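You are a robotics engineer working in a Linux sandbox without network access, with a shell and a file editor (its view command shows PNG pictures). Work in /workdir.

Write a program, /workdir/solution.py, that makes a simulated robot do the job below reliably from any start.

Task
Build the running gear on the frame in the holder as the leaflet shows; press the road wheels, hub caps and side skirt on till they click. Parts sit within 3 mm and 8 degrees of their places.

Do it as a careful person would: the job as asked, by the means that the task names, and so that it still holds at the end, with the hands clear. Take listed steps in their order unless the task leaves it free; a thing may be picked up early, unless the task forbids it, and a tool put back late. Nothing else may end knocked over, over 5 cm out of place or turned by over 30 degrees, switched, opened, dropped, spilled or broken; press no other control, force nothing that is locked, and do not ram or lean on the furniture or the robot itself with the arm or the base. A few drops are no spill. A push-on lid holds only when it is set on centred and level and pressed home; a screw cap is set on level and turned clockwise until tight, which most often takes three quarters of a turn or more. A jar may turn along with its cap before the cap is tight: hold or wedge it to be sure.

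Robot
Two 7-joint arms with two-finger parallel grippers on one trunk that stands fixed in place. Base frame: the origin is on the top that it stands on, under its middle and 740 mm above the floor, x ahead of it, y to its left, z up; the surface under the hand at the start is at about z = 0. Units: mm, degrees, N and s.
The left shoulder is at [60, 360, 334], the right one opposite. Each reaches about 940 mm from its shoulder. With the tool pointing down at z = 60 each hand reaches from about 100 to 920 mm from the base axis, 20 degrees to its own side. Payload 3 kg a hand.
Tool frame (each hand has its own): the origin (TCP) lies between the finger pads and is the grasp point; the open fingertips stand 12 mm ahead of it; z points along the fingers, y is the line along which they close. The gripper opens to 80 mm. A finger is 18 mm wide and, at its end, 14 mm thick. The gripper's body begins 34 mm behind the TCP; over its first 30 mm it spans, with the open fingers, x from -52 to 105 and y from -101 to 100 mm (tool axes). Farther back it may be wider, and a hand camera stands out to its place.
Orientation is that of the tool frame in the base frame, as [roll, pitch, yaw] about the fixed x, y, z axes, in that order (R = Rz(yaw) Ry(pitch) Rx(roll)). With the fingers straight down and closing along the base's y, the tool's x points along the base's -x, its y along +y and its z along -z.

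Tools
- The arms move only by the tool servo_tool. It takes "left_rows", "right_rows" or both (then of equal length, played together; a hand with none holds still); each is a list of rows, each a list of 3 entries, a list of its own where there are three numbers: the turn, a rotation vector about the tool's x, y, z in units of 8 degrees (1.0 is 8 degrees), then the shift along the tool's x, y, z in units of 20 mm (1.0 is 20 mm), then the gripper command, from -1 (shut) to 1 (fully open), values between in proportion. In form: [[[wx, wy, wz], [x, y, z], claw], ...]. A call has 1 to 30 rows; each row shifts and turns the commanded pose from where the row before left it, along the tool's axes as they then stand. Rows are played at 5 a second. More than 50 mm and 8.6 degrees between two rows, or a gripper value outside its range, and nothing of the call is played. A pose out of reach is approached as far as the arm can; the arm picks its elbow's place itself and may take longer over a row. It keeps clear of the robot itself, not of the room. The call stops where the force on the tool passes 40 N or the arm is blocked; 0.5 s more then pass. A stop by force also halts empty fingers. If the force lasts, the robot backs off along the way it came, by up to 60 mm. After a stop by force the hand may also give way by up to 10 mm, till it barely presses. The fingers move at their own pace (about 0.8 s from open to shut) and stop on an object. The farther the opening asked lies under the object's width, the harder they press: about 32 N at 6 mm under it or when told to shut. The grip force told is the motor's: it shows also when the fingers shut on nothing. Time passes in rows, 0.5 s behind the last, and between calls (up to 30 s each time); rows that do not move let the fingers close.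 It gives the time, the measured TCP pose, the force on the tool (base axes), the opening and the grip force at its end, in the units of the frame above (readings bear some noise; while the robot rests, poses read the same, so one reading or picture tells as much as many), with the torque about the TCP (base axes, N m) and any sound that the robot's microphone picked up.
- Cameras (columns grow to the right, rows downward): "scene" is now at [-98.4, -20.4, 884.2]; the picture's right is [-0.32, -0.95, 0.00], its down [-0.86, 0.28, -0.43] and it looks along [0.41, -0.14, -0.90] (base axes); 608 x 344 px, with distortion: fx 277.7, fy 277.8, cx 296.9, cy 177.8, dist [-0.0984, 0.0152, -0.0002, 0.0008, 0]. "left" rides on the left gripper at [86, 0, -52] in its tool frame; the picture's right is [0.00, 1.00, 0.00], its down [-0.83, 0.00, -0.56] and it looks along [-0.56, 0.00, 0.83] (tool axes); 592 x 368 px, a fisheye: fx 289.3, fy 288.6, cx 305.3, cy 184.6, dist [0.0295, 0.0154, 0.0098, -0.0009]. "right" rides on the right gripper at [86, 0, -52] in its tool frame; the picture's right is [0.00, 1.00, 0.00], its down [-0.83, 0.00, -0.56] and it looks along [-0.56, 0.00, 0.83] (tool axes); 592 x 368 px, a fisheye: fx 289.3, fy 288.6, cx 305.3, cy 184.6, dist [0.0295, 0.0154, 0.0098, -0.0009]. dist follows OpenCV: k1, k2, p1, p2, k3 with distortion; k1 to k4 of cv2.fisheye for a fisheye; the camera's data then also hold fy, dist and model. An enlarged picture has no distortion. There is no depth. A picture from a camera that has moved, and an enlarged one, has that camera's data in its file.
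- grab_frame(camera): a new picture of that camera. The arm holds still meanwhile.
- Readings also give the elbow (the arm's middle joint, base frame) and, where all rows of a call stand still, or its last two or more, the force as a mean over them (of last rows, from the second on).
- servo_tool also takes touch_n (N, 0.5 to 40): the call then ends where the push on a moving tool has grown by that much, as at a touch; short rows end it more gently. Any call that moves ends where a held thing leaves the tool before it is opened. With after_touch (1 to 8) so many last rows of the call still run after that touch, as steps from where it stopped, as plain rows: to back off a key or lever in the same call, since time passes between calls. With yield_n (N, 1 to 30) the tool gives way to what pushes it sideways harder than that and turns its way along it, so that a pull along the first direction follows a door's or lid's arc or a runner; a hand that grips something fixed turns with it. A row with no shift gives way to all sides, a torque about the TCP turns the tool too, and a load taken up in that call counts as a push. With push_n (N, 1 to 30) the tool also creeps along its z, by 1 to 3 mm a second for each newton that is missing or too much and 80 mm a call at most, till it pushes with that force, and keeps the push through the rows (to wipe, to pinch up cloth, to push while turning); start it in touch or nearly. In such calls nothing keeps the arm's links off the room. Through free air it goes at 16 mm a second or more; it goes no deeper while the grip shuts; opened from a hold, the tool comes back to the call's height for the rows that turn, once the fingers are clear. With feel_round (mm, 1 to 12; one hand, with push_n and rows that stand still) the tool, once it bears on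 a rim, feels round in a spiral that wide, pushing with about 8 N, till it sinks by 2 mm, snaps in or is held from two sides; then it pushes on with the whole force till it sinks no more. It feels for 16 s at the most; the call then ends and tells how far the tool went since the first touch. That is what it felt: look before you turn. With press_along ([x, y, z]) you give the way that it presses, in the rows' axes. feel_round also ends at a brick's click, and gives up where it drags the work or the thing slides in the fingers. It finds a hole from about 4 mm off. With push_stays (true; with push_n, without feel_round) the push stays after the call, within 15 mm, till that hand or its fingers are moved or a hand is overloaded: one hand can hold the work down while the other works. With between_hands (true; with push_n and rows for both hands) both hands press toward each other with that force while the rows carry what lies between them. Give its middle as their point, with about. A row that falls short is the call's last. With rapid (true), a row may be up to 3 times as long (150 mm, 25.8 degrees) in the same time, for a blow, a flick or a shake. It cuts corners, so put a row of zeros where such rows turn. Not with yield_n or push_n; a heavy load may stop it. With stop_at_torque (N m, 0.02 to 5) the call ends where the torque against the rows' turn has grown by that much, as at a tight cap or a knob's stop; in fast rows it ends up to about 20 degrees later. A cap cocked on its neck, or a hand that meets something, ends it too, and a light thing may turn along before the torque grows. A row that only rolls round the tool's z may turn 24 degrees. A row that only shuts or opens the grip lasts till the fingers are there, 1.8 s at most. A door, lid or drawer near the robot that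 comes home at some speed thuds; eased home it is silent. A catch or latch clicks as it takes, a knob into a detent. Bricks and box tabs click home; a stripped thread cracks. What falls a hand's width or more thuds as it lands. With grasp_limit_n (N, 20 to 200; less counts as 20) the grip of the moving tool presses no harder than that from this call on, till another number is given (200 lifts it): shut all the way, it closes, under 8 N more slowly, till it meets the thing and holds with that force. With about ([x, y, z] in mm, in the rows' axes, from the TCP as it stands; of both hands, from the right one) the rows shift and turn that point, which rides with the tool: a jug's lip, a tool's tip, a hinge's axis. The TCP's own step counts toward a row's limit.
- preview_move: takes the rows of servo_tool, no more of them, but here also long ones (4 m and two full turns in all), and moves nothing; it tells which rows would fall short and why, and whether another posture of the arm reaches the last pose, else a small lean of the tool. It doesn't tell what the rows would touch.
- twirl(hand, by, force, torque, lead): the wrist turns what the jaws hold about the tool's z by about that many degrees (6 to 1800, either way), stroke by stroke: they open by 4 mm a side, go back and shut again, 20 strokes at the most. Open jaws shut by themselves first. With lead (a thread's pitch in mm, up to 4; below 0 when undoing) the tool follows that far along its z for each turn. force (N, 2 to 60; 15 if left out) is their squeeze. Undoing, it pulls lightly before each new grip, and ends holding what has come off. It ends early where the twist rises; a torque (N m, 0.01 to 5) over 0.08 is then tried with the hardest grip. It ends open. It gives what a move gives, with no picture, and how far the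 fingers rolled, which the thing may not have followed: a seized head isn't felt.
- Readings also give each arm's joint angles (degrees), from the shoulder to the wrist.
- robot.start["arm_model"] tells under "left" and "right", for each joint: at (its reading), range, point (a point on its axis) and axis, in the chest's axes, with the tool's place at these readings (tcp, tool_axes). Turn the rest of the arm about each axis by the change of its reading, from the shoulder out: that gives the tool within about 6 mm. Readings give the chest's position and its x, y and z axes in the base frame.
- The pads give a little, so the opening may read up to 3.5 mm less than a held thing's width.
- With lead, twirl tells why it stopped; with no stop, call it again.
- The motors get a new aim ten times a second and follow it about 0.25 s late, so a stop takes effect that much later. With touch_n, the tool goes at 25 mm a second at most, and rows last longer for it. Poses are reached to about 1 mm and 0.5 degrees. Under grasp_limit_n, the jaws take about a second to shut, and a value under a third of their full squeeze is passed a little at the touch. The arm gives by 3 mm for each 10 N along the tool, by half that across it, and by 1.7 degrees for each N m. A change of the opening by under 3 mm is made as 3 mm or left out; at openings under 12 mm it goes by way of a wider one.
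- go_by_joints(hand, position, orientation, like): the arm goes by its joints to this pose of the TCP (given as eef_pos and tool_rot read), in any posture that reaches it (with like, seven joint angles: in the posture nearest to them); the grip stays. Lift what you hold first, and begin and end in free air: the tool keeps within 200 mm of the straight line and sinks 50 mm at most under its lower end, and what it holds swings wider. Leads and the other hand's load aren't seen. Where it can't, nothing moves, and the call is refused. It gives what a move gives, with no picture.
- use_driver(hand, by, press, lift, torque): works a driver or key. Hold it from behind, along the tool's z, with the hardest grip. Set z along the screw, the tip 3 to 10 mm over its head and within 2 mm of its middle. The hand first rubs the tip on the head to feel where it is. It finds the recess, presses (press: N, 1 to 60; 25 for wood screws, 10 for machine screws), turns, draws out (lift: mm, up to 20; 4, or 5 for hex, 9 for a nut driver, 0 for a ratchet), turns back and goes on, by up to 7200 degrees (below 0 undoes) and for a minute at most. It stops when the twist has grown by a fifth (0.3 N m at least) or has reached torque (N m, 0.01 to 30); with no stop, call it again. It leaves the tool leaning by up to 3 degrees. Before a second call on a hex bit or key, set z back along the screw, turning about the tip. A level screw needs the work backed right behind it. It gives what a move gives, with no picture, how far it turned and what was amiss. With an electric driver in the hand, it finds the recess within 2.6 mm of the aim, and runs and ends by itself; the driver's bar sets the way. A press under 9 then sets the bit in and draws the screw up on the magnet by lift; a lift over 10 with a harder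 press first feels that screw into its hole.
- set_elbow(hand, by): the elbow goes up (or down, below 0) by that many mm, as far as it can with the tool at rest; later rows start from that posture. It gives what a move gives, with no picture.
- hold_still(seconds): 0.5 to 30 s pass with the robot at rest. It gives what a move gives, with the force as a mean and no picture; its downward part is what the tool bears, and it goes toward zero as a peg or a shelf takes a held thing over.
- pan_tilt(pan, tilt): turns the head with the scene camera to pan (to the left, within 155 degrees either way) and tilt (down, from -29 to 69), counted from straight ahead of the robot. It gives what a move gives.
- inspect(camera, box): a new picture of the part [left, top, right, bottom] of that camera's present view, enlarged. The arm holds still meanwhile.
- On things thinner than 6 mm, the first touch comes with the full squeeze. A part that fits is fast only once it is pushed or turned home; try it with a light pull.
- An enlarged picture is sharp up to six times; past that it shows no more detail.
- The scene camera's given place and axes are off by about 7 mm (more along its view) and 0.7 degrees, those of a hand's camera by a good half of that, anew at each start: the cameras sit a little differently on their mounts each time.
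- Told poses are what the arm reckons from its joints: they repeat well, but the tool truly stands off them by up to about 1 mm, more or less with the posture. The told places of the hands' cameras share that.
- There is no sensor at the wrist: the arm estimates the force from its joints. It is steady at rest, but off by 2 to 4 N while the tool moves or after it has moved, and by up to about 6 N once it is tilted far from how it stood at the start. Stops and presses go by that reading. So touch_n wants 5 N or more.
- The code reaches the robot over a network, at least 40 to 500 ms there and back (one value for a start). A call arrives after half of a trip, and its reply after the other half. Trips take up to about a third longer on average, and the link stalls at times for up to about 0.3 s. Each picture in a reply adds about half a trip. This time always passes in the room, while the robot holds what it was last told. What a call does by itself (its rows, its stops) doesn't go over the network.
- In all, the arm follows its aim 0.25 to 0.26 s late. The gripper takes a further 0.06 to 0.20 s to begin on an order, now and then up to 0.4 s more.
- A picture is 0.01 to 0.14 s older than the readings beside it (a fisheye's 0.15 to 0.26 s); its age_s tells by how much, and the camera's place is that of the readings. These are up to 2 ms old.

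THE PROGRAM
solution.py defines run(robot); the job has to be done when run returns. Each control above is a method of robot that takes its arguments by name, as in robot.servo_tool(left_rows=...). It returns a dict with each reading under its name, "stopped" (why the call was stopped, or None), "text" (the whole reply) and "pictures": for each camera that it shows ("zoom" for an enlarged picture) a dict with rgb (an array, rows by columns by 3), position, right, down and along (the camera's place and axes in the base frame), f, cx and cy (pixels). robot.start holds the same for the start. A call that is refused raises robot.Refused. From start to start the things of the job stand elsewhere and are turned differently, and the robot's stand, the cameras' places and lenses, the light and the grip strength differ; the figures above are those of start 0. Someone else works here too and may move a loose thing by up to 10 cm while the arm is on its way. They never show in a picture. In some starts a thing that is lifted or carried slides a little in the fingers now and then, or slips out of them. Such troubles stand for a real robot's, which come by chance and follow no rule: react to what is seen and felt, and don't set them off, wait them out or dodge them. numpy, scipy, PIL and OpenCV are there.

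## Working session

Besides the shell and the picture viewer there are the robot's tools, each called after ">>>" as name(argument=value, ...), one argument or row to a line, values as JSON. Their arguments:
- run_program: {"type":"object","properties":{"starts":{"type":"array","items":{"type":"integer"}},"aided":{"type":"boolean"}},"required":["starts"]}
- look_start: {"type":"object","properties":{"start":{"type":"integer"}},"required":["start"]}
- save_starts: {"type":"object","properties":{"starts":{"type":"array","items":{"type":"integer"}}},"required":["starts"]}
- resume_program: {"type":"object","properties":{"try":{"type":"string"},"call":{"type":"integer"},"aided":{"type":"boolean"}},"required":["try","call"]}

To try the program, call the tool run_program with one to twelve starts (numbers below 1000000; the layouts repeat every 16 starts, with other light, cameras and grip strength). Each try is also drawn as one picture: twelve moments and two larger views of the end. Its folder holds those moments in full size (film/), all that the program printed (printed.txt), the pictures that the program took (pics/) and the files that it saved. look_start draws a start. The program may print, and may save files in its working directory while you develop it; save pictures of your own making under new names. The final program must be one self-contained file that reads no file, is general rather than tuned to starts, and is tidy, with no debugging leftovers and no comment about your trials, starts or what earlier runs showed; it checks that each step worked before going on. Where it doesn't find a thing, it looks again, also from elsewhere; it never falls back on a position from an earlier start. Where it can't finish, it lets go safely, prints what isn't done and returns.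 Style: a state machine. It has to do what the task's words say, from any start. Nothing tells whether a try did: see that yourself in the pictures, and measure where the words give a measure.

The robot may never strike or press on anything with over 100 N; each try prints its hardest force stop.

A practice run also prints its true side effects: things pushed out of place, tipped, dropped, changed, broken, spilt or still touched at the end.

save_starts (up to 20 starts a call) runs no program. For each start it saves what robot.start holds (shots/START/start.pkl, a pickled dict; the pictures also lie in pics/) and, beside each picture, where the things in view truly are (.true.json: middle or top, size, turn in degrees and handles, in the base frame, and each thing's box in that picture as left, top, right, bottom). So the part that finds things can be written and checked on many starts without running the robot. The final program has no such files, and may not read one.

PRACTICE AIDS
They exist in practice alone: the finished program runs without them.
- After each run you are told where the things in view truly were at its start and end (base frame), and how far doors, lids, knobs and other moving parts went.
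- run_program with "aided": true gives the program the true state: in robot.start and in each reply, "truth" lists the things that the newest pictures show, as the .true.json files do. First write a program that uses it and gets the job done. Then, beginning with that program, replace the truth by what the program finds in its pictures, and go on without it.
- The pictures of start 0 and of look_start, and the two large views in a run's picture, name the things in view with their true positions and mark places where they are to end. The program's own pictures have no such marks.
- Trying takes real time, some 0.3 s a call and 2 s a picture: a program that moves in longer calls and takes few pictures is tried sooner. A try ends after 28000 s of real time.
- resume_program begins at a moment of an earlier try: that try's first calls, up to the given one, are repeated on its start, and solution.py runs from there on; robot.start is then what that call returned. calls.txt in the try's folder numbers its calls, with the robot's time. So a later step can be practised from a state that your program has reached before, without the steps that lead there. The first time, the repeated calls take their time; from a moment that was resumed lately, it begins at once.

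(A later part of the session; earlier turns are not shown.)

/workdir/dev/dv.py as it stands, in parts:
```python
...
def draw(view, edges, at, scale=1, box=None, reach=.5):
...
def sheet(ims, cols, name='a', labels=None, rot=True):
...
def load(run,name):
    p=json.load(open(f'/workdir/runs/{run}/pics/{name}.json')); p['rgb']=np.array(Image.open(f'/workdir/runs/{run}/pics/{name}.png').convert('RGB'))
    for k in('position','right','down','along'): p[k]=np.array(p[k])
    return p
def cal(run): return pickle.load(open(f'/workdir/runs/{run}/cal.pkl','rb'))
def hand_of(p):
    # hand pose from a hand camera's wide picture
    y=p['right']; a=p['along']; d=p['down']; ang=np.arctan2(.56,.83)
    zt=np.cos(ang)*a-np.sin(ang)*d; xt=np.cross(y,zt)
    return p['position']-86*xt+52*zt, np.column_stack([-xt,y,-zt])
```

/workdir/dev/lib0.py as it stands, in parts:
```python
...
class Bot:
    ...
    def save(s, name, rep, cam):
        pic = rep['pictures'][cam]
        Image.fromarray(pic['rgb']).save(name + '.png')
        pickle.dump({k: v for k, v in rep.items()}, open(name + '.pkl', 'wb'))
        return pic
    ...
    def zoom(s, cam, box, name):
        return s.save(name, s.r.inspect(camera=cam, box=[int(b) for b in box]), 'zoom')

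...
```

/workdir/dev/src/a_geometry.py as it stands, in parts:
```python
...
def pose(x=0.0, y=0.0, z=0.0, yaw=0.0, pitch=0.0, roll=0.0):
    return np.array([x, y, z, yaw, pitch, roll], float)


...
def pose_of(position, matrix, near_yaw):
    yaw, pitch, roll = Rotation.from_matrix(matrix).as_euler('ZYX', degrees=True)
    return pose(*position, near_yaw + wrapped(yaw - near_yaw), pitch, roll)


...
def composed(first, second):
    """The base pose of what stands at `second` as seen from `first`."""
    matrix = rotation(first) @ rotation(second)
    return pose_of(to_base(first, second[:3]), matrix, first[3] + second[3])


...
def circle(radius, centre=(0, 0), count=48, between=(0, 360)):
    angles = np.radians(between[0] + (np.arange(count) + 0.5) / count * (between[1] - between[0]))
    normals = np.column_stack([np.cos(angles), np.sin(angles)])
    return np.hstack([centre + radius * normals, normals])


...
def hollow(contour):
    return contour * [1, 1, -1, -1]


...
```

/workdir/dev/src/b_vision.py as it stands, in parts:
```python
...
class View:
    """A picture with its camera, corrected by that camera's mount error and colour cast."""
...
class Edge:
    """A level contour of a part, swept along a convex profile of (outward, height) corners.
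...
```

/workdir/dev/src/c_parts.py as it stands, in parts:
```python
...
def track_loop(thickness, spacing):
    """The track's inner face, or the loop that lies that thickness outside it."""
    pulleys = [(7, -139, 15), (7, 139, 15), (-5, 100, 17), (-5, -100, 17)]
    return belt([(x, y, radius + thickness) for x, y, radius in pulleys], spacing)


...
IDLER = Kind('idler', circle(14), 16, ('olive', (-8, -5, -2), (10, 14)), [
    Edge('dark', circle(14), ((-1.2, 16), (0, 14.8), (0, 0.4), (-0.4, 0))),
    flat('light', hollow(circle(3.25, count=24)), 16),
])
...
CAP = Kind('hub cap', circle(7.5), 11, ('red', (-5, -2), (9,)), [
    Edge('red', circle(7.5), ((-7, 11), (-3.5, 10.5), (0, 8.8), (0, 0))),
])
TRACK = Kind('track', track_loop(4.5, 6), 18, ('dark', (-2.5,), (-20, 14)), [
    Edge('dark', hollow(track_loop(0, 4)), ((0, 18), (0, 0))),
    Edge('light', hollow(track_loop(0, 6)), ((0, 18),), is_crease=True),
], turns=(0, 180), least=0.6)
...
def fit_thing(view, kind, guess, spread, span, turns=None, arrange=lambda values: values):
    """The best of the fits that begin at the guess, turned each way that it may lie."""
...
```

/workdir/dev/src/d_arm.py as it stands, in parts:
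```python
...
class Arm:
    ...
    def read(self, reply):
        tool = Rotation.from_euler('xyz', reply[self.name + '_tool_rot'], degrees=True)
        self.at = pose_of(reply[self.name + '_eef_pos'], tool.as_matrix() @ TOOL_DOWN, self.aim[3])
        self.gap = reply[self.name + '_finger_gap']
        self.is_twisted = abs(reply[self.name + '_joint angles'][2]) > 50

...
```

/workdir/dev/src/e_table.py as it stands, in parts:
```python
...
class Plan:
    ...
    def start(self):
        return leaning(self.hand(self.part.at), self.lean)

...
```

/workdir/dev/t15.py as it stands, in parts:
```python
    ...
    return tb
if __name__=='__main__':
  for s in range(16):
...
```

View /workdir/pics/a.png

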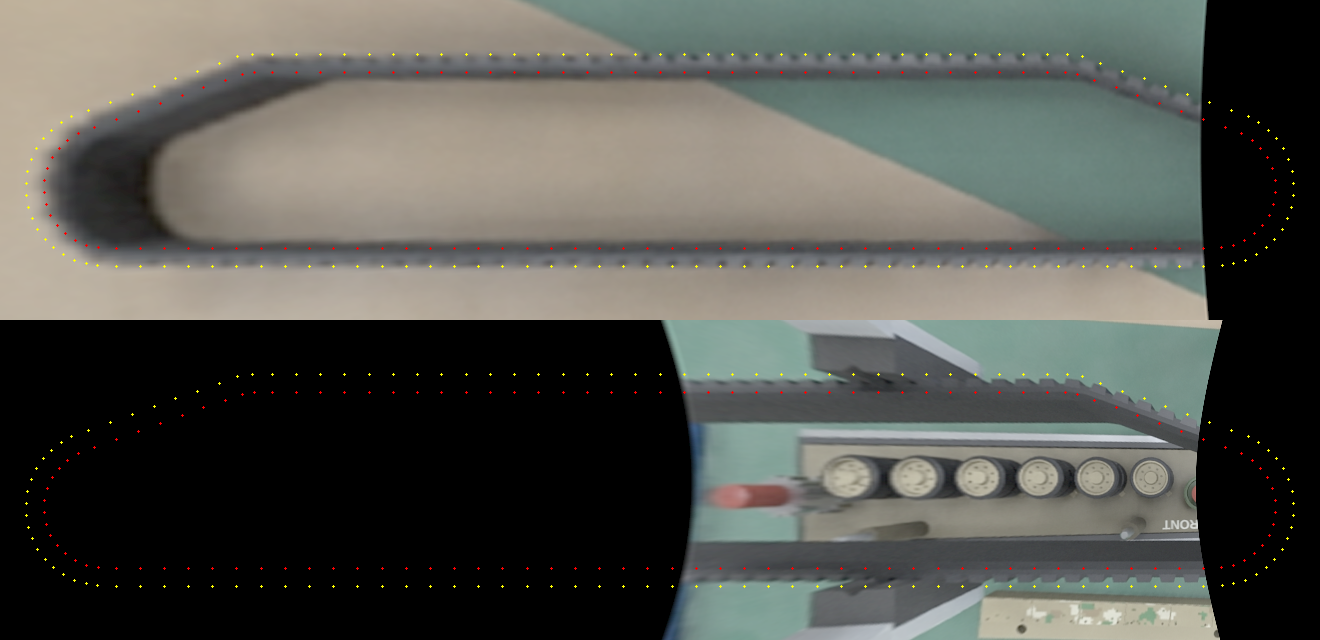

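```bash
cd /workdir; cat > /tmp/t.py <<'E'
exec(open('/workdir/dev/dv.py').read())
ims=[]
for run,n in (('017_start39','322_left'),('017_start35','334_right')):
    im=load(run,n)['rgb'][:330,130:500]
    ims.append(cv2.resize((255*(im/255.)**.55).astype(np.uint8),None,fx=2.6,fy=2.6,interpolation=cv2.INTER_CUBIC))
sheet(ims,2,rot=False)
E
python /tmp/t.py
```

```text
(no output)
```

View /workdir/pics/a.png

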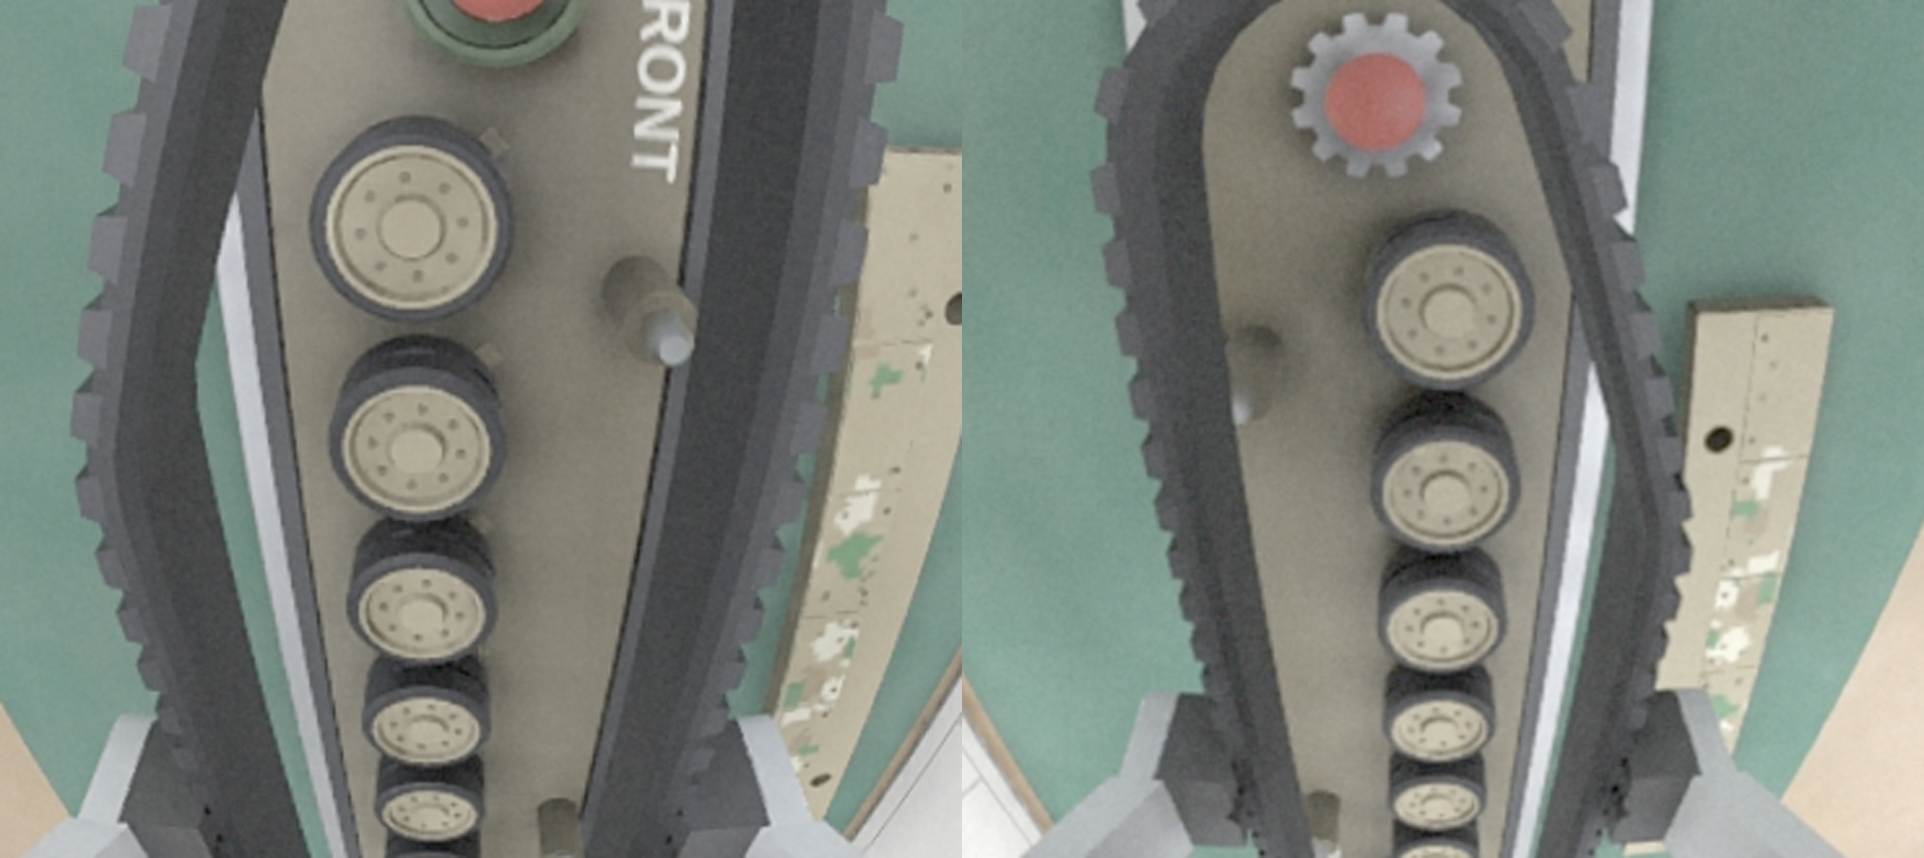

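```bash
cd /workdir; cat > dev/t17.py <<'E'
exec(open('/workdir/dev/dv.py').read())
CASES=[('017_start36','313_left',50,90),('017_start36','315_left',50,90),('017_start35','334_right',58,-90),('017_start35','336_right',58,-90),
('017_start38','336_left',50,90),('017_start38','338_left',50,90),('017_start39','322_left',50,90),('017_start39','324_left',50,90)]
def inhand(run,n,edges,off,yaw,spread=(5,2,1.5,3,6,0),starts=((0,3),(0,10),(6,5),(-6,5)),h=15):
    c=cal(run); p=load(run,n); v=View(p,*c[n.split('_')[1]][1:]); P,R=hand_of(p); hand=pose_of(P,R,0)
    ih=lambda w: composed(w*(1,1,1,0,1,0),pose(yaw=w[3]))
    K=replace(TRACK,edges=edges)
    fits=[fit_thing(v,K,pose(off,0,-h,yaw,pi),spread,sp,[0],lambda w: composed(hand,ih(w))) for pi,sp in starts]
    best=max(fits,key=lambda f:f[1])
    return best,fits,draw(v,edges,composed(hand,ih(best[0])),1.5)[:,180:760]
if __name__=='__main__':
  for t,top in ((4.5,18),(4.5,17),(4.2,18),(4.5,16),(4.0,17)):
    edges=[Edge('dark',hollow(track_loop(0,4)),((0,18),(0,0))),Edge('dark',track_loop(t,3),((0,top),(0,18-top)))]
    print(t,top); ims=[]
    for run,n,off,yaw in CASES:
        b,f,im=inhand(run,n,edges,off,yaw); ims.append(im); print('  ',run[-2:],n,b[0],round(b[1],2),[round(x[0][0],1) for x in f])
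    if (t,top)==(4.5,17): sheet(ims[::2]+ims[1::2],4,rot=False)
E
python dev/t17.py
```

```text
4.5 18
   36 313_left [ 51.69  -0.33 -18.25  90.4    2.87   0.  ] 0.59 [np.float64(51.7), np.float64(51.7), np.float64(51.9), np.float64(48.3)]
   36 315_left [ 44.93   0.83 -20.32  89.85   3.91   0.  ] 0.74 [np.float64(44.9), np.float64(44.9), np.float64(52.1), np.float64(55.9)]
   35 334_right [ 58.38   0.07 -16.03 -90.2   -0.1    0.  ] 0.77 [np.float64(58.4), np.float64(58.4), np.float64(58.4), np.float64(58.4)]
   35 336_right [ 58.7   -0.36 -16.52 -90.44   0.61   0.  ] 0.73 [np.float64(58.7), np.float64(58.7), np.float64(54.0), np.float64(58.7)]
   38 336_left [ 62.11  -0.65 -14.85  90.12  -0.13   0.  ] 0.65 [np.float64(52.3), np.float64(62.1), np.float64(42.1), np.float64(64.0)]
   38 338_left [ 47.8    0.42 -17.93  90.3    0.46   0.  ] 0.71 [np.float64(47.8), np.float64(47.8), np.float64(47.8), np.float64(47.8)]
   39 322_left [ 49.88   0.04 -13.69  89.89  -0.35   0.  ] 0.57 [np.float64(49.9), np.float64(52.2), np.float64(54.3), np.float64(54.9)]
   39 324_left [ 47.81   1.19 -16.99  90.27   0.83   0.  ] 0.72 [np.float64(47.8), np.float64(47.8), np.float64(47.2), np.float64(47.8)]
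4.5 17
   36 313_left [ 50.22  -0.16 -18.03  89.93   4.     0.  ] 0.78 [np.float64(50.2), np.float64(50.2), np.float64(50.4), np.float64(61.8)]
   36 315_left [ 50.05  -0.26 -18.02  89.86   3.97   0.  ] 0.76 [np.float64(44.9), np.float64(46.5), np.float64(50.0), np.float64(46.7)]
   35 334_right [ 58.58   0.1  -15.64 -90.22   0.14   0.  ] 0.78 [np.float64(58.6), np.float64(58.6), np.float64(58.6), np.float64(58.6)]
   35 336_right [ 58.73   0.02 -15.34 -90.25   0.31   0.  ] 0.79 [np.float64(58.7), np.float64(60.1), np.float64(58.7), np.float64(58.8)]
   38 336_left [ 51.18  -0.6  -14.99  90.18   0.19   0.  ] 0.73 [np.float64(51.2), np.float64(51.2), np.float64(48.8), np.float64(56.1)]
   38 338_left [ 47.5    0.47 -17.62  90.33   0.25   0.  ] 0.7 [np.float64(47.5), np.float64(47.5), np.float64(46.8), np.float64(47.5)]
   39 322_left [ 51.17   0.05 -14.02  90.04   0.35   0.  ] 0.75 [np.float64(51.2), np.float64(51.2), np.float64(51.2), np.float64(54.8)]
   39 324_left [ 48.02   1.23 -16.82  90.28   0.99   0.  ] 0.74 [np.float64(48.0), np.float64(48.0), np.float64(46.7), np.float64(48.0)]
4.2 18
   36 313_left [ 50.98  -0.26 -18.15  90.24   3.26   0.  ] 0.61 [np.float64(51.0), np.float64(51.0), np.float64(50.8), np.float64(54.5)]
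   36 315_left [ 45.1    0.87 -20.15  89.86   3.94   0.  ] 0.75 [np.float64(45.3), np.float64(45.1), np.float64(51.1), np.float64(45.0)]
   35 334_right [ 58.46   0.09 -15.8  -90.23   0.1    0.  ] 0.76 [np.float64(58.5), np.float64(58.5), np.float64(58.5), np.float64(58.5)]
   35 336_right [ 58.78  -0.19 -15.92 -90.38   0.6    0.  ] 0.73 [np.float64(58.8), np.float64(58.8), np.float64(58.8), np.float64(58.8)]
   38 336_left [ 50.83  -0.64 -14.98  90.14   0.     0.  ] 0.68 [np.float64(51.9), np.float64(50.8), np.float64(48.0), np.float64(54.4)]
   38 338_left [ 47.55   0.46 -17.78  90.3    0.43   0.  ] 0.77 [np.float64(47.5), np.float64(47.6), np.float64(47.5), np.float64(47.5)]
   39 322_left [ 50.63  -0.   -14.06  89.96   0.15   0.  ] 0.72 [np.float64(50.6), np.float64(50.6), np.float64(52.6), np.float64(54.4)]
   39 324_left [ 47.8    1.2  -16.87  90.27   0.9    0.  ] 0.77 [np.float64(47.8), np.float64(47.8), np.float64(47.2), np.float64(47.8)]
4.5 16
   36 313_left [ 50.67  -0.11 -17.67  90.02   4.09   0.  ] 0.78 [np.float64(50.7), np.float64(60.1), np.float64(49.3), np.float64(55.4)]
   36 315_left [ 50.41  -0.16 -17.6   89.97   4.05   0.  ] 0.75 [np.float64(51.7), np.float64(51.5), np.float64(50.4), np.float64(46.4)]
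   35 334_right [ 58.66   0.09 -15.12 -90.24   0.2    0.  ] 0.79 [np.float64(58.7), np.float64(58.7), np.float64(58.7), np.float64(58.7)]
   35 336_right [ 58.65   0.17 -15.03 -90.22   0.02   0.  ] 0.67 [np.float64(58.6), np.float64(58.6), np.float64(59.3), np.float64(59.1)]
   38 336_left [ 61.48  -0.52 -14.81  90.19   0.35   0.  ] 0.75 [np.float64(61.5), np.float64(61.5), np.float64(47.8), np.float64(62.7)]
   38 338_left [ 47.25   0.39 -17.73  90.1    1.1    0.  ] 0.63 [np.float64(52.7), np.float64(48.0), np.float64(47.2), np.float64(48.1)]
   39 322_left [ 51.6    0.13 -13.7   90.15   0.49   0.  ] 0.78 [np.float64(51.6), np.float64(51.6), np.float64(51.6), np.float64(55.7)]
   39 324_left [ 48.01   1.24 -16.99  90.33   0.91   0.  ] 0.61 [np.float64(48.0), np.float64(48.0), np.float64(47.9), np.float64(48.0)]
4.0 17
   36 313_left [ 50.45  -0.11 -17.8   90.     4.14   0.  ] 0.79 [np.float64(60.7), np.float64(50.5), np.float64(48.7), np.float64(60.4)]
   36 315_left [ 50.01  -0.18 -17.72  89.95   4.03   0.  ] 0.8 [np.float64(50.3), np.float64(50.0), np.float64(50.3), np.float64(46.4)]
   35 334_right [ 58.65   0.09 -15.06 -90.24   0.12   0.  ] 0.76 [np.float64(58.6), np.float64(58.6), np.float64(58.7), np.float64(58.7)]
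   35 336_right [ 58.49   0.26 -15.36 -90.05   0.61   0.  ] 0.68 [np.float64(58.6), np.float64(58.6), np.float64(58.5), np.float64(58.6)]
   38 336_left [ 51.02  -0.56 -14.88  90.15   0.42   0.  ] 0.82 [np.float64(51.0), np.float64(60.7), np.float64(47.6), np.float64(55.6)]
   38 338_left [ 48.     0.44 -17.5   90.38   0.29   0.  ] 0.61 [np.float64(52.3), np.float64(52.3), np.float64(52.3), np.float64(48.0)]
   39 322_left [ 51.31   0.12 -13.77  90.15   0.48   0.  ] 0.76 [np.float64(51.4), np.float64(51.3), np.float64(51.6), np.float64(60.5)]
   39 324_left [ 48.28   1.27 -16.98  90.34   0.94   0.  ] 0.6 [np.float64(48.3), np.float64(55.8), np.float64(45.3), np.float64(48.2)]
```

View /workdir/pics/a.png

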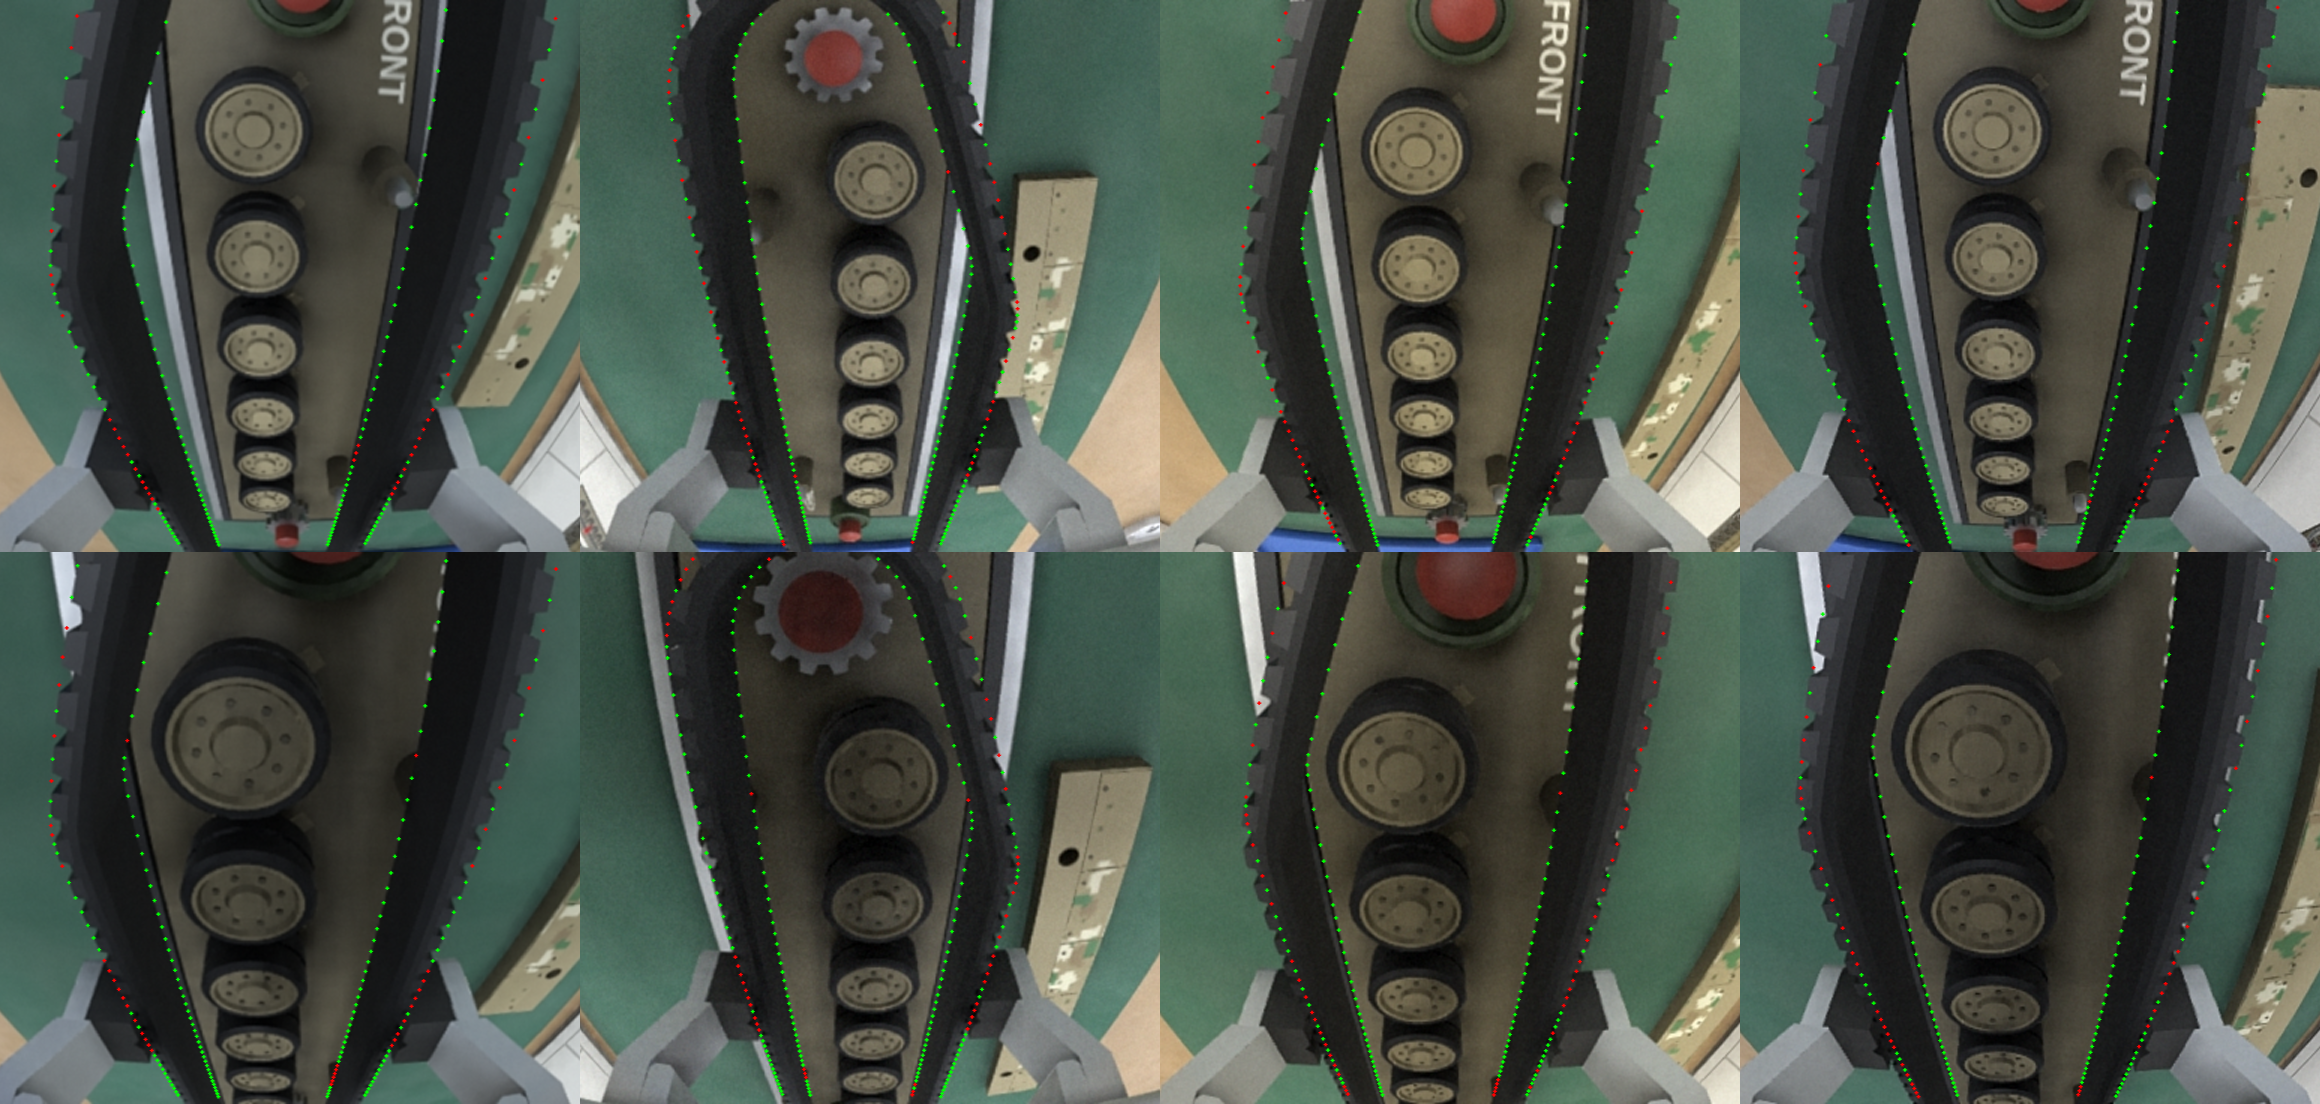

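```bash
cd /workdir; sed -n 22,46p runs/017_start38/log.txt | cut -c1-230; grep -n -B3 "grasp -> RECOVER" runs/017_start3*/log.txt | cut -c1-230;  sed -n 126,137p runs/017_start38/log.txt | cut -c1-200; sed -n 165,176p runs/017_start38/log.txt | cut -c1-200
```

```text
 108.1 #52-53 check -> CHOOSE at [369.2  10.9  84.4  90.1  -0.2  -0. ] gap 40.3 tw 0
 112.9 #53-56 choose -> APPROACH road wheel 2 SEAT left part [357.5 283.    6.    0. ] start [357.5 283.   20.5 -90.    0.    0. ] open 48 room 11.2 goal [ 368.7   50.1   15.  -360. ]
 117.0 #56-58 approach -> CHOOSE road[434.9 304.9   6. ] road[358.2 283.1   5.9] idle[453.6 384.7   6. ] hub [377.1 362.8   5.9]
 117.0 #58-59 choose -> GRASP road wheel 2 SEAT left part [358.2 283.1   5.9   0. ] start [358.2 283.1  20.4 -90.    0.    0. ] open 48 room 10.7 goal [ 368.7   50.1   15.  -360. ]
      #61 {'touch_n': 7.0} pos [357.2 282.3  38.4] F [-1.5 -0.6  2.3] gap 47.9 heard None stop None
      #64 {'touch_n': 7.0} pos [358.2 283.2  20.8] F [-0.8 -0.9  1.4] gap 47.9 heard None stop None
 127.2 #59-65 grasp -> CARRY at [358.1 283.3  20.8 -90.3  -0.2  -0.1] gap 30.2 tw 0 part-seat [-10.8 233.7  -9.1]
 130.2 #65-66 carry -> ALIGN at [366.4  48.8  51.7 -90.2  -0.2  -0.1] gap 30.2 tw 0 part-seat [-2.5 -0.8 21.8]
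      fit road wheel guess [   0.     0.   -14.9 -270.     0.     0. ] -> [0.82, -0.14, -15.26, -270.0, 0.38, 0.0] sup 1.00 inview 1.00
      fit road wheel guess [   0.     0.   -14.9 -270.     0.     0. ] -> [0.82, -0.14, -15.26, -270.0, 0.38, 0.0] sup 1.00 inview 1.00
      fit road wheel guess [   0.     0.   -14.9 -270.     6.     0. ] -> [0.69, -0.14, -15.21, -270.0, 0.48, 0.0] sup 1.00 inview 1.00
      fit road wheel guess [   0.     0.   -14.9 -270.    -6.     0. ] -> [-5.49, -0.07, -12.67, -270.0, -3.92, 0.0] sup 0.83 inview 1.00
 138.4 #66-73 align -> INSERT at [369.1  50.2  43.1 -90.3  -0.2  -0.1] gap 30.2 tw 0 part-seat [ 0.1 -0.2 12.8]
      #74 {'touch_n': 9} pos [368.9  50.2  39.7] F [-1.5 -1.8 -0.2] gap 30.2 heard None stop stopped in row 4 (left hand): the force on the tool changed by as much as was asked; the commanded pose now li
      #75 {'push_n': 10, 'feel_round': 3} pos [368.   51.   31.7] F [ 0.1 -1.7  3.9] gap 30.2 heard None stop stopped in row 8 (left hand): it sank and bears again, or is held from two sides; the commanded pose is now th
 147.5 #73-76 insert -> PRESS at [368.1  51.   32.3 -90.   -0.5   0.4] gap 30.2 tw 0 part-seat [-0.8  0.5  2. ]
      #77 {'push_n': 25} pos [368.5  50.8  30.2] F [-7.4  5.  25.7] gap 30.2 heard snap stop None
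      #78 {} pos [368.4  50.9  30.2] F [-0.3 -1.2  0.7] gap 30.6 heard None stop stopped in row 2 (left hand): the force on the tool passed its limit at 40 N (the readings are from after the 
 151.1 #76-78 press -> RELEASE at [368.4  50.9  30.2 -90.1  -0.5   0.4] gap 30.6 tw 0 part-seat [-0.5  0.4 -0.1]
 155.2 #78-81 release -> CHECK at [368.   51.4  84.7 -90.   -0.5   0.4] gap 40.3 tw 0
      fit road wheel guess [368.8  49.5  15.    0.    0.    0. ] -> [368.39, 50.63, 15.68, 0.04, 0.0, 0.0] sup 1.00 inview 1.00
 155.2 #81-82 check -> CHOOSE at [368.   51.4  84.7 -90.   -0.5   0.4] gap 40.3 tw 0
 155.2 #82-83 choose -> APPROACH road wheel 1 SEAT left part [434.9 304.9   6.    0. ] start [434.9 304.9  20.5 -90.    0.    0. ] open 48 room 11.2 goal [ 368.7   90.1   15.  -360. ]
 159.0 #83-85 approach -> CHOOSE road[511.8 326.3   6. ] road[435.1 304.6   6. ] idle[453.9 384.4   5.9] hub [377.1 362.5   6.1]
 159.0 #85-86 choose -> GRASP road wheel 1 SEAT left part [435.1 304.6   6.    0. ] start [435.1 304.6  20.5 -90.    0.    0. ] open 48 room 10.8 goal [ 368.7   90.1   15.  -360. ]
runs/017_start38/log.txt-201- 458.2 #277-279 approach -> CHOOSE trac[202.4   3.6   2.  179.6]
runs/017_start38/log.txt-202- 458.2 #279-280 choose -> GRASP track SEAT left part [202.4   3.6   2.  179.6] start [ 202.   -46.4   16.5 -270.4    0.     0. ] open 69 room 30.0 goal [373.8  -9.9  14.    0. ]
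runs/017_start38/log.txt-203-      #282 {'touch_n': 7.0} pos [202.6 -46.5  32.8] F [-0.6 -1.7  0. ] gap 69.1 heard None stop None
runs/017_start38/log.txt:204: 462.8 #280-282 grasp -> RECOVER at [ 202.6  -46.5   32.8 -270.5    0.1   -0.4] gap 69.1 tw 0
      #189 {'touch_n': 7.0} pos [ 372.1 -366.8   20.7] F [-0.2 -1.1  0.6] gap 44.3 heard None stop None
 321.3 #186-190 grasp -> CARRY at [ 372.1 -366.8   20.7   94.8    0.    -0.3] gap 27.0 tw 0 part-seat [  -8.6 -218.5   -8.9]
 324.2 #190-191 carry -> ALIGN at [ 381.8 -149.    60.8   90.2    0.     0. ] gap 27.0 tw 0 part-seat [ 1.  -0.7 31.2]
      fit sprocket guess [   0.     0.   -14.6 -105.     0.     0. ] -> [0.09, 0.6, -14.76, -105.22, -0.15, 0.0] sup 0.94 inview 1.00
      fit sprocket guess [   0.     0.   -14.6 -105.     0.     0. ] -> [0.09, 0.6, -14.76, -105.22, -0.15, 0.0] sup 0.94 inview 1.00
      fit sprocket guess [   0.     0.   -14.6 -105.     6.     0. ] -> [-0.39, 0.6, -14.53, -105.11, 0.12, 0.0] sup 0.93 inview 1.00
      fit sprocket guess [   0.     0.   -14.6 -105.    -6.     0. ] -> [0.42, 0.61, -14.92, -105.21, -0.38, 0.0] sup 0.94 inview 1.00
 332.7 #191-198 align -> INSERT at [ 381.7 -148.7   53.6   90.2    0.     0. ] gap 27.0 tw 0 part-seat [ 0.3 -0.3 23.8]
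      #199 {'touch_n': 9} pos [ 381.6 -148.2   45.3] F [ 0.  -1.9  2.2] gap 27.0 heard None stop stopped in row 7 (right hand): the force on the tool changed by as much as was asked; the commanded pos
      #200 {'push_n': 10, 'feel_round': 3} pos [ 381.5 -150.6   30. ] F [ 0.1 -0.4  2.4] gap 26.6 heard None stop stopped in row 8 (right hand): it sank and bears again, or is held from two sides; the
 342.7 #198-201 insert -> PRESS at [ 381.1 -150.5   31.2   90.5   -0.2   -0.3] gap 26.6 tw 0 part-seat [-0.2 -2.1  1.4]
      #202 {'push_n': 8} pos [ 381.5 -150.5   30.3] F [-1.1 -1.9  7.4] gap 26.6 heard None stop None
      #241 {'touch_n': 7.0} pos [376.5 362.   22.3] F [-0.3 -0.4  2.4] gap 30.6 heard None stop None
 401.3 #237-242 grasp -> CARRY at [376.5 362.   22.3 -89.9   0.1   0.1] gap 13.7 tw 0 part-seat [ -4.3 233.5 -25.5]
 404.3 #242-243 carry -> ALIGN at [382.3 129.7  64.2 -89.8   0.1   0.1] gap 13.7 tw 0 part-seat [ 1.5  1.2 16.4]
      fit hub cap guess [   0.     0.   -16.3 -270.     0.     0. ] -> [-2.06, 0.08, -15.06, -270.0, -2.34, 0.0] sup 0.72 inview 1.00
      fit hub cap guess [   0.     0.   -16.3 -270.     0.     0. ] -> [-2.06, 0.08, -15.06, -270.0, -2.34, 0.0] sup 0.72 inview 1.00
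      fit hub cap guess [   0.     0.   -16.3 -270.     6.     0. ] -> [-3.12, 0.11, -14.51, -270.0, 0.86, 0.0] sup 0.69 inview 1.00
      fit hub cap guess [   0.     0.   -16.3 -270.    -6.     0. ] -> [-1.3, 0.08, -15.42, -270.0, -5.19, 0.0] sup 0.74 inview 1.00
 407.5 #243-246 align -> INSERT at [380.6 125.9  54.1 -89.8   2.4   0.2] gap 13.7 tw 0 part-seat [-0.1  0.   7.6]
      #247 {'touch_n': 9} pos [381.1 126.2  52.4] F [-0.5 -0.4  0.7] gap 13.7 heard None stop stopped in row 4 (left hand): the force on the tool changed by as much as was asked; the commanded pose no
      #248 {'push_n': 10, 'feel_round': 3} pos [380.9 127.1  48. ] F [ 0.6 -1.   1.5] gap 13.7 heard snap stop stopped in row 8 (left hand): it sank and bears again, or is held from two sides; the com
 412.5 #246-249 insert -> PRESS at [380.9 127.1  48.  -89.9   2.1   0.4] gap 13.7 tw 0 part-seat [0.3 1.2 1.5]
      #250 {'push_n': 16} pos [381.  127.   47.9] F [-3.5  1.8 15. ] gap 13.7 heard None stop None
```

```bash
cd /workdir; cat > dev/res.py <<'E'
# in-hand fits against where the part turned out to be after the press (hand frame)
import re,sys,numpy as np
np.set_printoptions(suppress=True,precision=1,linewidth=200,floatmode='fixed')
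num=lambda s: np.array([float(x) for x in re.findall(r'-?\d+\.?\d*',s)])
rows={}
for run in sys.argv[1:]:
    fits=[];feel=False
    for l in open(run+'/log.txt'):
        if 'choose ->' in l: name=l.split('choose ->')[1].split(' part')[0]; fits=[]; feel=False
        if 'feel_round' in l: feel=True
        m=re.match(r'\s+fit (.*) guess (\[.*\]) -> (\[.*\]) sup (\S+)',l)
        if m: fits.append((float(m[4])-abs(num(m[3])[4])/100,num(m[2]),num(m[3]),m[1]))
        if 'press -> RELEASE' in l and fits:
            at=num(l.split(' at ')[1].split('gap')[0]); d=num(l.split('part-seat')[1]); f=max(fits[-4:],key=lambda f:f[0])
            c,s=np.cos(np.radians(at[3])),np.sin(np.radians(at[3]))
            rows.setdefault(f[3],[]).append((run[-3:].strip('t'),name.split()[-1][0],f[1][2],f[2][[0,1,2,4]],np.array([c*d[0]+s*d[1],-s*d[0]+c*d[1],d[2]]),round(f[0],2),'feel'*feel))
for k,r in rows.items():
    print(k,len(r),'mean',np.mean([x[4] for x in r],0),'sd',np.std([x[4] for x in r],0),'feel',sum(x[6]!='' for x in r))
    if k!='road wheel':
        for x in r: print('   ',*x)
E
python dev/res.py runs/017_start3*; cat > solution.py <<'E'
def run(robot):
    print(robot.start['text'])
    r=robot.hold_still(seconds=1); print(r['left_eef_pos'],r['left_force'])
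    for i in range(5):
        r=robot.servo_tool(left_rows=[[[0,0,0],[0,0,-.1],-1]]); print(r['left_eef_pos'],r['left_force'],r['stopped'])
E
```

```text
road wheel 24 mean [ 0.3  0.1 -0.3] sd [0.3 0.2 0.6] feel 1
sprocket 4 mean [-0.9 -0.1  0.7] sd [0.8 0.3 0.2] feel 2
    35 r -14.5 [  0.5   1.8 -14.3  -0.7] [0.0 0.1 0.8] 0.93 
    36 r -15.1 [  0.5   1.5 -15.5  -0.5] [-0.4 -0.5  0.4] 0.89 
    38 r -14.6 [  0.1   0.6 -14.8  -0.1] [-2.2 -0.2  0.5] 0.94 feel
    39 r -14.4 [ -0.1  -0.7 -14.3  -0.3] [-1.1  0.2  1.0] 0.92 feel
idler 4 mean [0.0 0.0 1.0] sd [0.1 0.2 0.2] feel 0
    35 l -14.3 [ -1.1   0.5 -13.7   0.5] [-0.1  0.4  1.0] 0.8 
    36 r -14.3 [ -0.6   1.6 -14.0  -0.2] [-0.1 -0.0  0.7] 0.94 
    38 l -15.1 [ -1.2  -0.3 -14.9  -0.1] [-0.0 -0.2  1.4] 0.79 
    39 l -14.0 [ -0.8   0.1 -13.9   0.6] [ 0.2 -0.1  1.1] 0.82 
hub cap 8 mean [-0.7  0.2  1.4] sd [0.5 0.2 0.3] feel 1
    35 l -14.5 [ -1.2   0.4 -13.3  -2.7] [-0.8  0.4  1.5] 0.9 
    35 r -15.5 [ -1.9   1.5 -13.2   0.9] [-1.5  0.6  1.8] 0.8 
    36 r -14.9 [ -0.2   1.4 -13.6  -3.4] [-0.6 -0.0  1.7] 0.84 
    36 r -14.2 [ -1.1   1.6 -14.0  -6.5] [-1.2  0.3  1.6] 0.78 
    38 l -16.3 [ -2.1   0.1 -15.1  -2.3] [-1.2  0.2  1.5] 0.7 feel
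    38 l -14.4 [ -0.4   0.1 -14.1  -6.0] [0.0 0.1 0.7] 0.83 
    39 l -15.4 [ -0.9   0.3 -14.0  -2.4] [-0.6  0.0  1.6] 0.78 
    39 l -15.3 [ -0.2   0.1 -14.5  -3.4] [-0.1 -0.0  1.2] 0.88 
track 4 mean [-0.6  0.5  0.3] sd [0.6 0.8 0.4] feel 3
    35 r -16.5 [ 54.8   0.4 -17.3  -0.7] [-1.6 -0.5  0.4] 0.66 feel
    36 l -17.5 [ 51.3   0.8 -19.5   5.1] [0.2 0.9 0.5] 0.65 
    38 l -14.6 [ 48.0   0.6 -17.6   0.2] [-0.4  1.5  0.7] 0.68 feel
    39 l -13.9 [ 48.2   0.9 -16.7   0.7] [-0.7 -0.0 -0.4] 0.7 feel
```

>>> resume_program(
  try="runs/017_start38",
  call=77,
)

```text
start 38: the program ran to its end; ended at 157 s after 6 calls; force stops 0; side effects: gear wheel is still touched; picture: runs/018_start38/film.png
truly, at the start (base frame, mm): smooth idler middle [454.0, 385.0, 14.0], turned -74.0 degrees; toothed sprocket middle [372.0, -367.0, 14.0], turned -91.0 degrees; moulded track middle [202.0, 4.0, 10.0], turned 90.0 degrees; big road wheel middle [358.0, 283.0, 14.0], turned -74.0 degrees; big road wheel middle [435.0, 305.0, 14.0], turned -74.0 degrees; big road wheel middle [512.0, 326.0, 14.0], turned -74.0 degrees; big road wheel middle [253.0, -293.0, 14.0], turned -91.0 degrees; big road wheel middle [333.0, -294.0, 14.0], turned -91.0 degrees; big road wheel middle [413.0, -296.0, 14.0], turned -91.0 degrees; hub cap middle [377.0, 363.0, 11.0], turned -74.0 degrees; hub cap middle [292.0, -366.0, 11.0], turned -91.0 degrees; side skirt middle [510.0, -26.0, 6.0], turned -92.0 degrees; leaflet middle [648.0, -10.0, 133.0], turned -90.0 degrees; blue kitting tray middle [426.0, 339.0, 7.0], turned -74.0 degrees; track side frame middle [380.0, -10.0, 25.0], turned -90.0 degrees
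truly, at the end (base frame, mm): smooth idler middle [454.0, 385.0, 14.0], turned -74.0 degrees; toothed sprocket middle [372.0, -367.0, 14.0], turned -91.0 degrees; moulded track middle [202.0, 4.0, 10.0], turned 90.0 degrees; big road wheel middle [369.0, 50.0, 23.0], turned -75.0 degrees; big road wheel middle [435.0, 305.0, 14.0], turned -74.0 degrees; big road wheel middle [512.0, 326.0, 14.0], turned -74.0 degrees; big road wheel middle [253.0, -293.0, 14.0], turned -91.0 degrees; big road wheel middle [368.0, 10.0, 23.0], turned -91.0 degrees; big road wheel middle [413.0, -296.0, 14.0], turned -91.0 degrees; hub cap middle [377.0, 363.0, 11.0], turned -74.0 degrees; hub cap middle [292.0, -366.0, 11.0], turned -91.0 degrees; side skirt middle [510.0, -26.0, 6.0], turned -92.0 degrees; track side frame middle [379.0, -10.0, 25.0], turned -90.0 degrees; leaflet middle [648.0, -10.0, 133.0], turned -90.0 degrees; blue kitting tray middle [426.0, 339.0, 7.0], turned -74.0 degrees; blue kitting tray middle [332.0, -330.0, 7.0], turned -91.0 degrees
time: 149.9
left_eef_pos: [368.5, 50.6, 30.2]
left_tool_rot: [179.6, 0.5, 89.9]
left_force: [-7.4, 5.0, 25.7]
left_mean force: [-5.88, 3.94, 21.55]
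left_moment: [0.26, 0.11, 0.12]
left_finger_gap: 30.2
left_grasp_force: 33.8
left_joint angles: [26.7, 22.6, 13.4, 146.5, -24.9, 11.9, -26.6]
left_elbow: [226.0, 254.9, 595.0]
right_eef_pos: [400.2, -379.9, 449.7]
right_tool_rot: [-179.9, 0.0, -90.0]
right_force: [-1.2, -0.3, 0.3]
right_mean force: [-1.18, -0.28, 0.34]
right_moment: [0.06, 0.18, 0.17]
right_finger_gap: 40.3
right_grasp_force: 0.1
right_joint angles: [-2.4, -39.9, -0.8, 138.0, -0.5, 81.8, -92.9]
right_elbow: [-78.9, -355.0, 629.0]
left joints allow a turn about the tool's z of: [210.0, -210.0]
chest position: [-0.0, -0.2, 334.0]
chest axes: [[1.0, 0.0, 0.0003], [0.0, 1.0, 0.0001], [-0.0003, -0.0001, 1.0]]
head pan, tilt: [0.0, 62.1]
heard: snap
[368.5, 50.6, 30.1] [-6.8, 5.1, 25.2]
[368.6, 50.5, 30.2] [-3.2, 4.4, 20.8] None
[368.6, 50.4, 30.1] [-2.2, 3.5, 15.4] None
[368.6, 50.4, 30.1] [-0.7, 1.9, 9.4] None
[368.6, 50.4, 30.2] [0.8, 0.0, 3.9] None
[368.4, 50.5, 30.2] [2.6, -1.0, -2.1] None
```

```bash
cd /workdir; cat > dev/t18.py <<'E'
exec(open('/workdir/dev/dv.py').read())
import re
num=lambda s: np.array([float(x) for x in re.findall(r'-?\d+\.?\d*',s)])
def cases(run,kindname):
    # in-hand zoom pictures with the in-hand pose that the press revealed
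    zs=[os.path.basename(f)[:-4] for f in sorted(glob.glob(f'/workdir/runs/{run}/pics/*zoom.png'))]
    zs=[z for z in zs if json.load(open(f'/workdir/runs/{run}/pics/{z}.json'))['position'][2]<300]
    k=-1; out=[]; fits=[]
    for l in open(f'/workdir/runs/{run}/log.txt'):
        if 'choose ->' in l: arm=l.split(' part')[0].split()[-1]; fits=[]
        m=re.match(r'\s+fit (.*) guess (\[.*\]) -> (\[.*\]) sup (\S+)',l)
        if m: fits.append((float(m[4])-abs(num(m[3])[4])/100,num(m[2]),num(m[3]),m[1]))
        if ' align ->' in l and fits and fits[-1][3] not in('track','side skirt'): k+=1; f=max(fits[-4:],key=lambda f:f[0])
        if 'carry -> ALIGN' in l: hand=num(l.split(' at ')[1].split('gap')[0])
        if 'press -> RELEASE' in l and fits and fits[-1][3]==kindname:
            at=num(l.split(' at ')[1].split('gap')[0]); d=num(l.split('part-seat')[1])
            c,s=np.cos(np.radians(at[3])),np.sin(np.radians(at[3]))
            out.append((run,zs[k],arm,hand,f[1],f[2][:3]-[c*d[0]+s*d[1],-s*d[0]+c*d[1],d[2]]))
    return out
def test(kind,CS,spread=(5,2,1.5,3,1.5,0),name=None):
    R=[];ims=[]
    for run,z,arm,hand,g,true,v in CS:
        ih=lambda w: composed(w*(1,1,1,0,1,0),pose(yaw=w[3]))
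        w,s,_=fit_thing(v,kind,g,spread,3,None,lambda w: composed(hand,ih(w)))
        R.append([*(w[:3]-true),w[2]-g[2],w[4],s]); ims.append(draw(v,kind.edges,composed(hand,ih(w)),1,360,.3))
    R=np.array(R); print('  mean',R.mean(0),'sd',R.std(0))
    if name: sheet(ims,4,name,rot=False)
def get(kindname,runs):
    return [(*c,View(load(c[0],c[1]),*cal(c[0])[c[2]][1:])) for r in runs for c in cases(r,kindname)]
if __name__=='__main__':
    runs=['017_start35','017_start36','017_start38','017_start39']
    CS=get('hub cap',runs)
    for prof in (((-7,11),(-3.5,10.5),(0,8.8),(0,0)),((-7,11),(-3.5,10.7),(0,9.3),(0,0)),((-7,11),(-3.5,10.5),(0,8.8),(0,-.4)),((-7,11),(-3.5,10.7),(0.1,9.2),(0.1,-.2)),((-7,11),(-3.5,10.5),(0.2,8.8),(0.2,0))):
        print(prof); test(replace(CAP,edges=[Edge('red',circle(7.5),prof)]),CS,name='a' if prof[-1]==(0,0) and prof[1][1]==10.5 else None)
    CS=get('idler',runs); test(IDLER,CS,name='b')
E
python dev/t18.py; python -c "
from PIL import Image
a=Image.open('/workdir/pics/a.png');b=Image.open('/workdir/pics/b.png');c=Image.new('RGB',(a.width,a.height+b.height));c.paste(a,(0,0));c.paste(b,(0,a.height));c.save('/workdir/pics/a.png')"
```

```text
((-7, 11), (-3.5, 10.5), (0, 8.8), (0, 0))
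  mean [-0.76  0.2   1.45  1.1  -3.23  0.84] sd [0.5  0.21 0.33 0.63 2.17 0.06]
((-7, 11), (-3.5, 10.7), (0, 9.3), (0, 0))
  mean [ 0.46  0.18  0.27 -0.08 -2.1   0.85] sd [0.53 0.24 0.27 0.53 1.94 0.07]
((-7, 11), (-3.5, 10.5), (0, 8.8), (0, -0.4))
  mean [ 0.2   0.19  0.91  0.56 -2.33  0.85] sd [0.52 0.23 0.27 0.56 1.99 0.08]
((-7, 11), (-3.5, 10.7), (0.1, 9.2), (0.1, -0.2))
  mean [ 1.49  0.18 -0.31 -0.66 -2.07  0.84] sd [0.52 0.26 0.26 0.51 1.92 0.07]
((-7, 11), (-3.5, 10.5), (0.2, 8.8), (0.2, 0))
  mean [ 0.76  0.19  0.4   0.05 -3.45  0.81] sd [0.52 0.23 0.33 0.58 2.13 0.06]
  mean [-0.01  0.03  1.06  0.3   0.19  0.84] sd [0.12 0.23 0.25 0.18 0.37 0.06]
```

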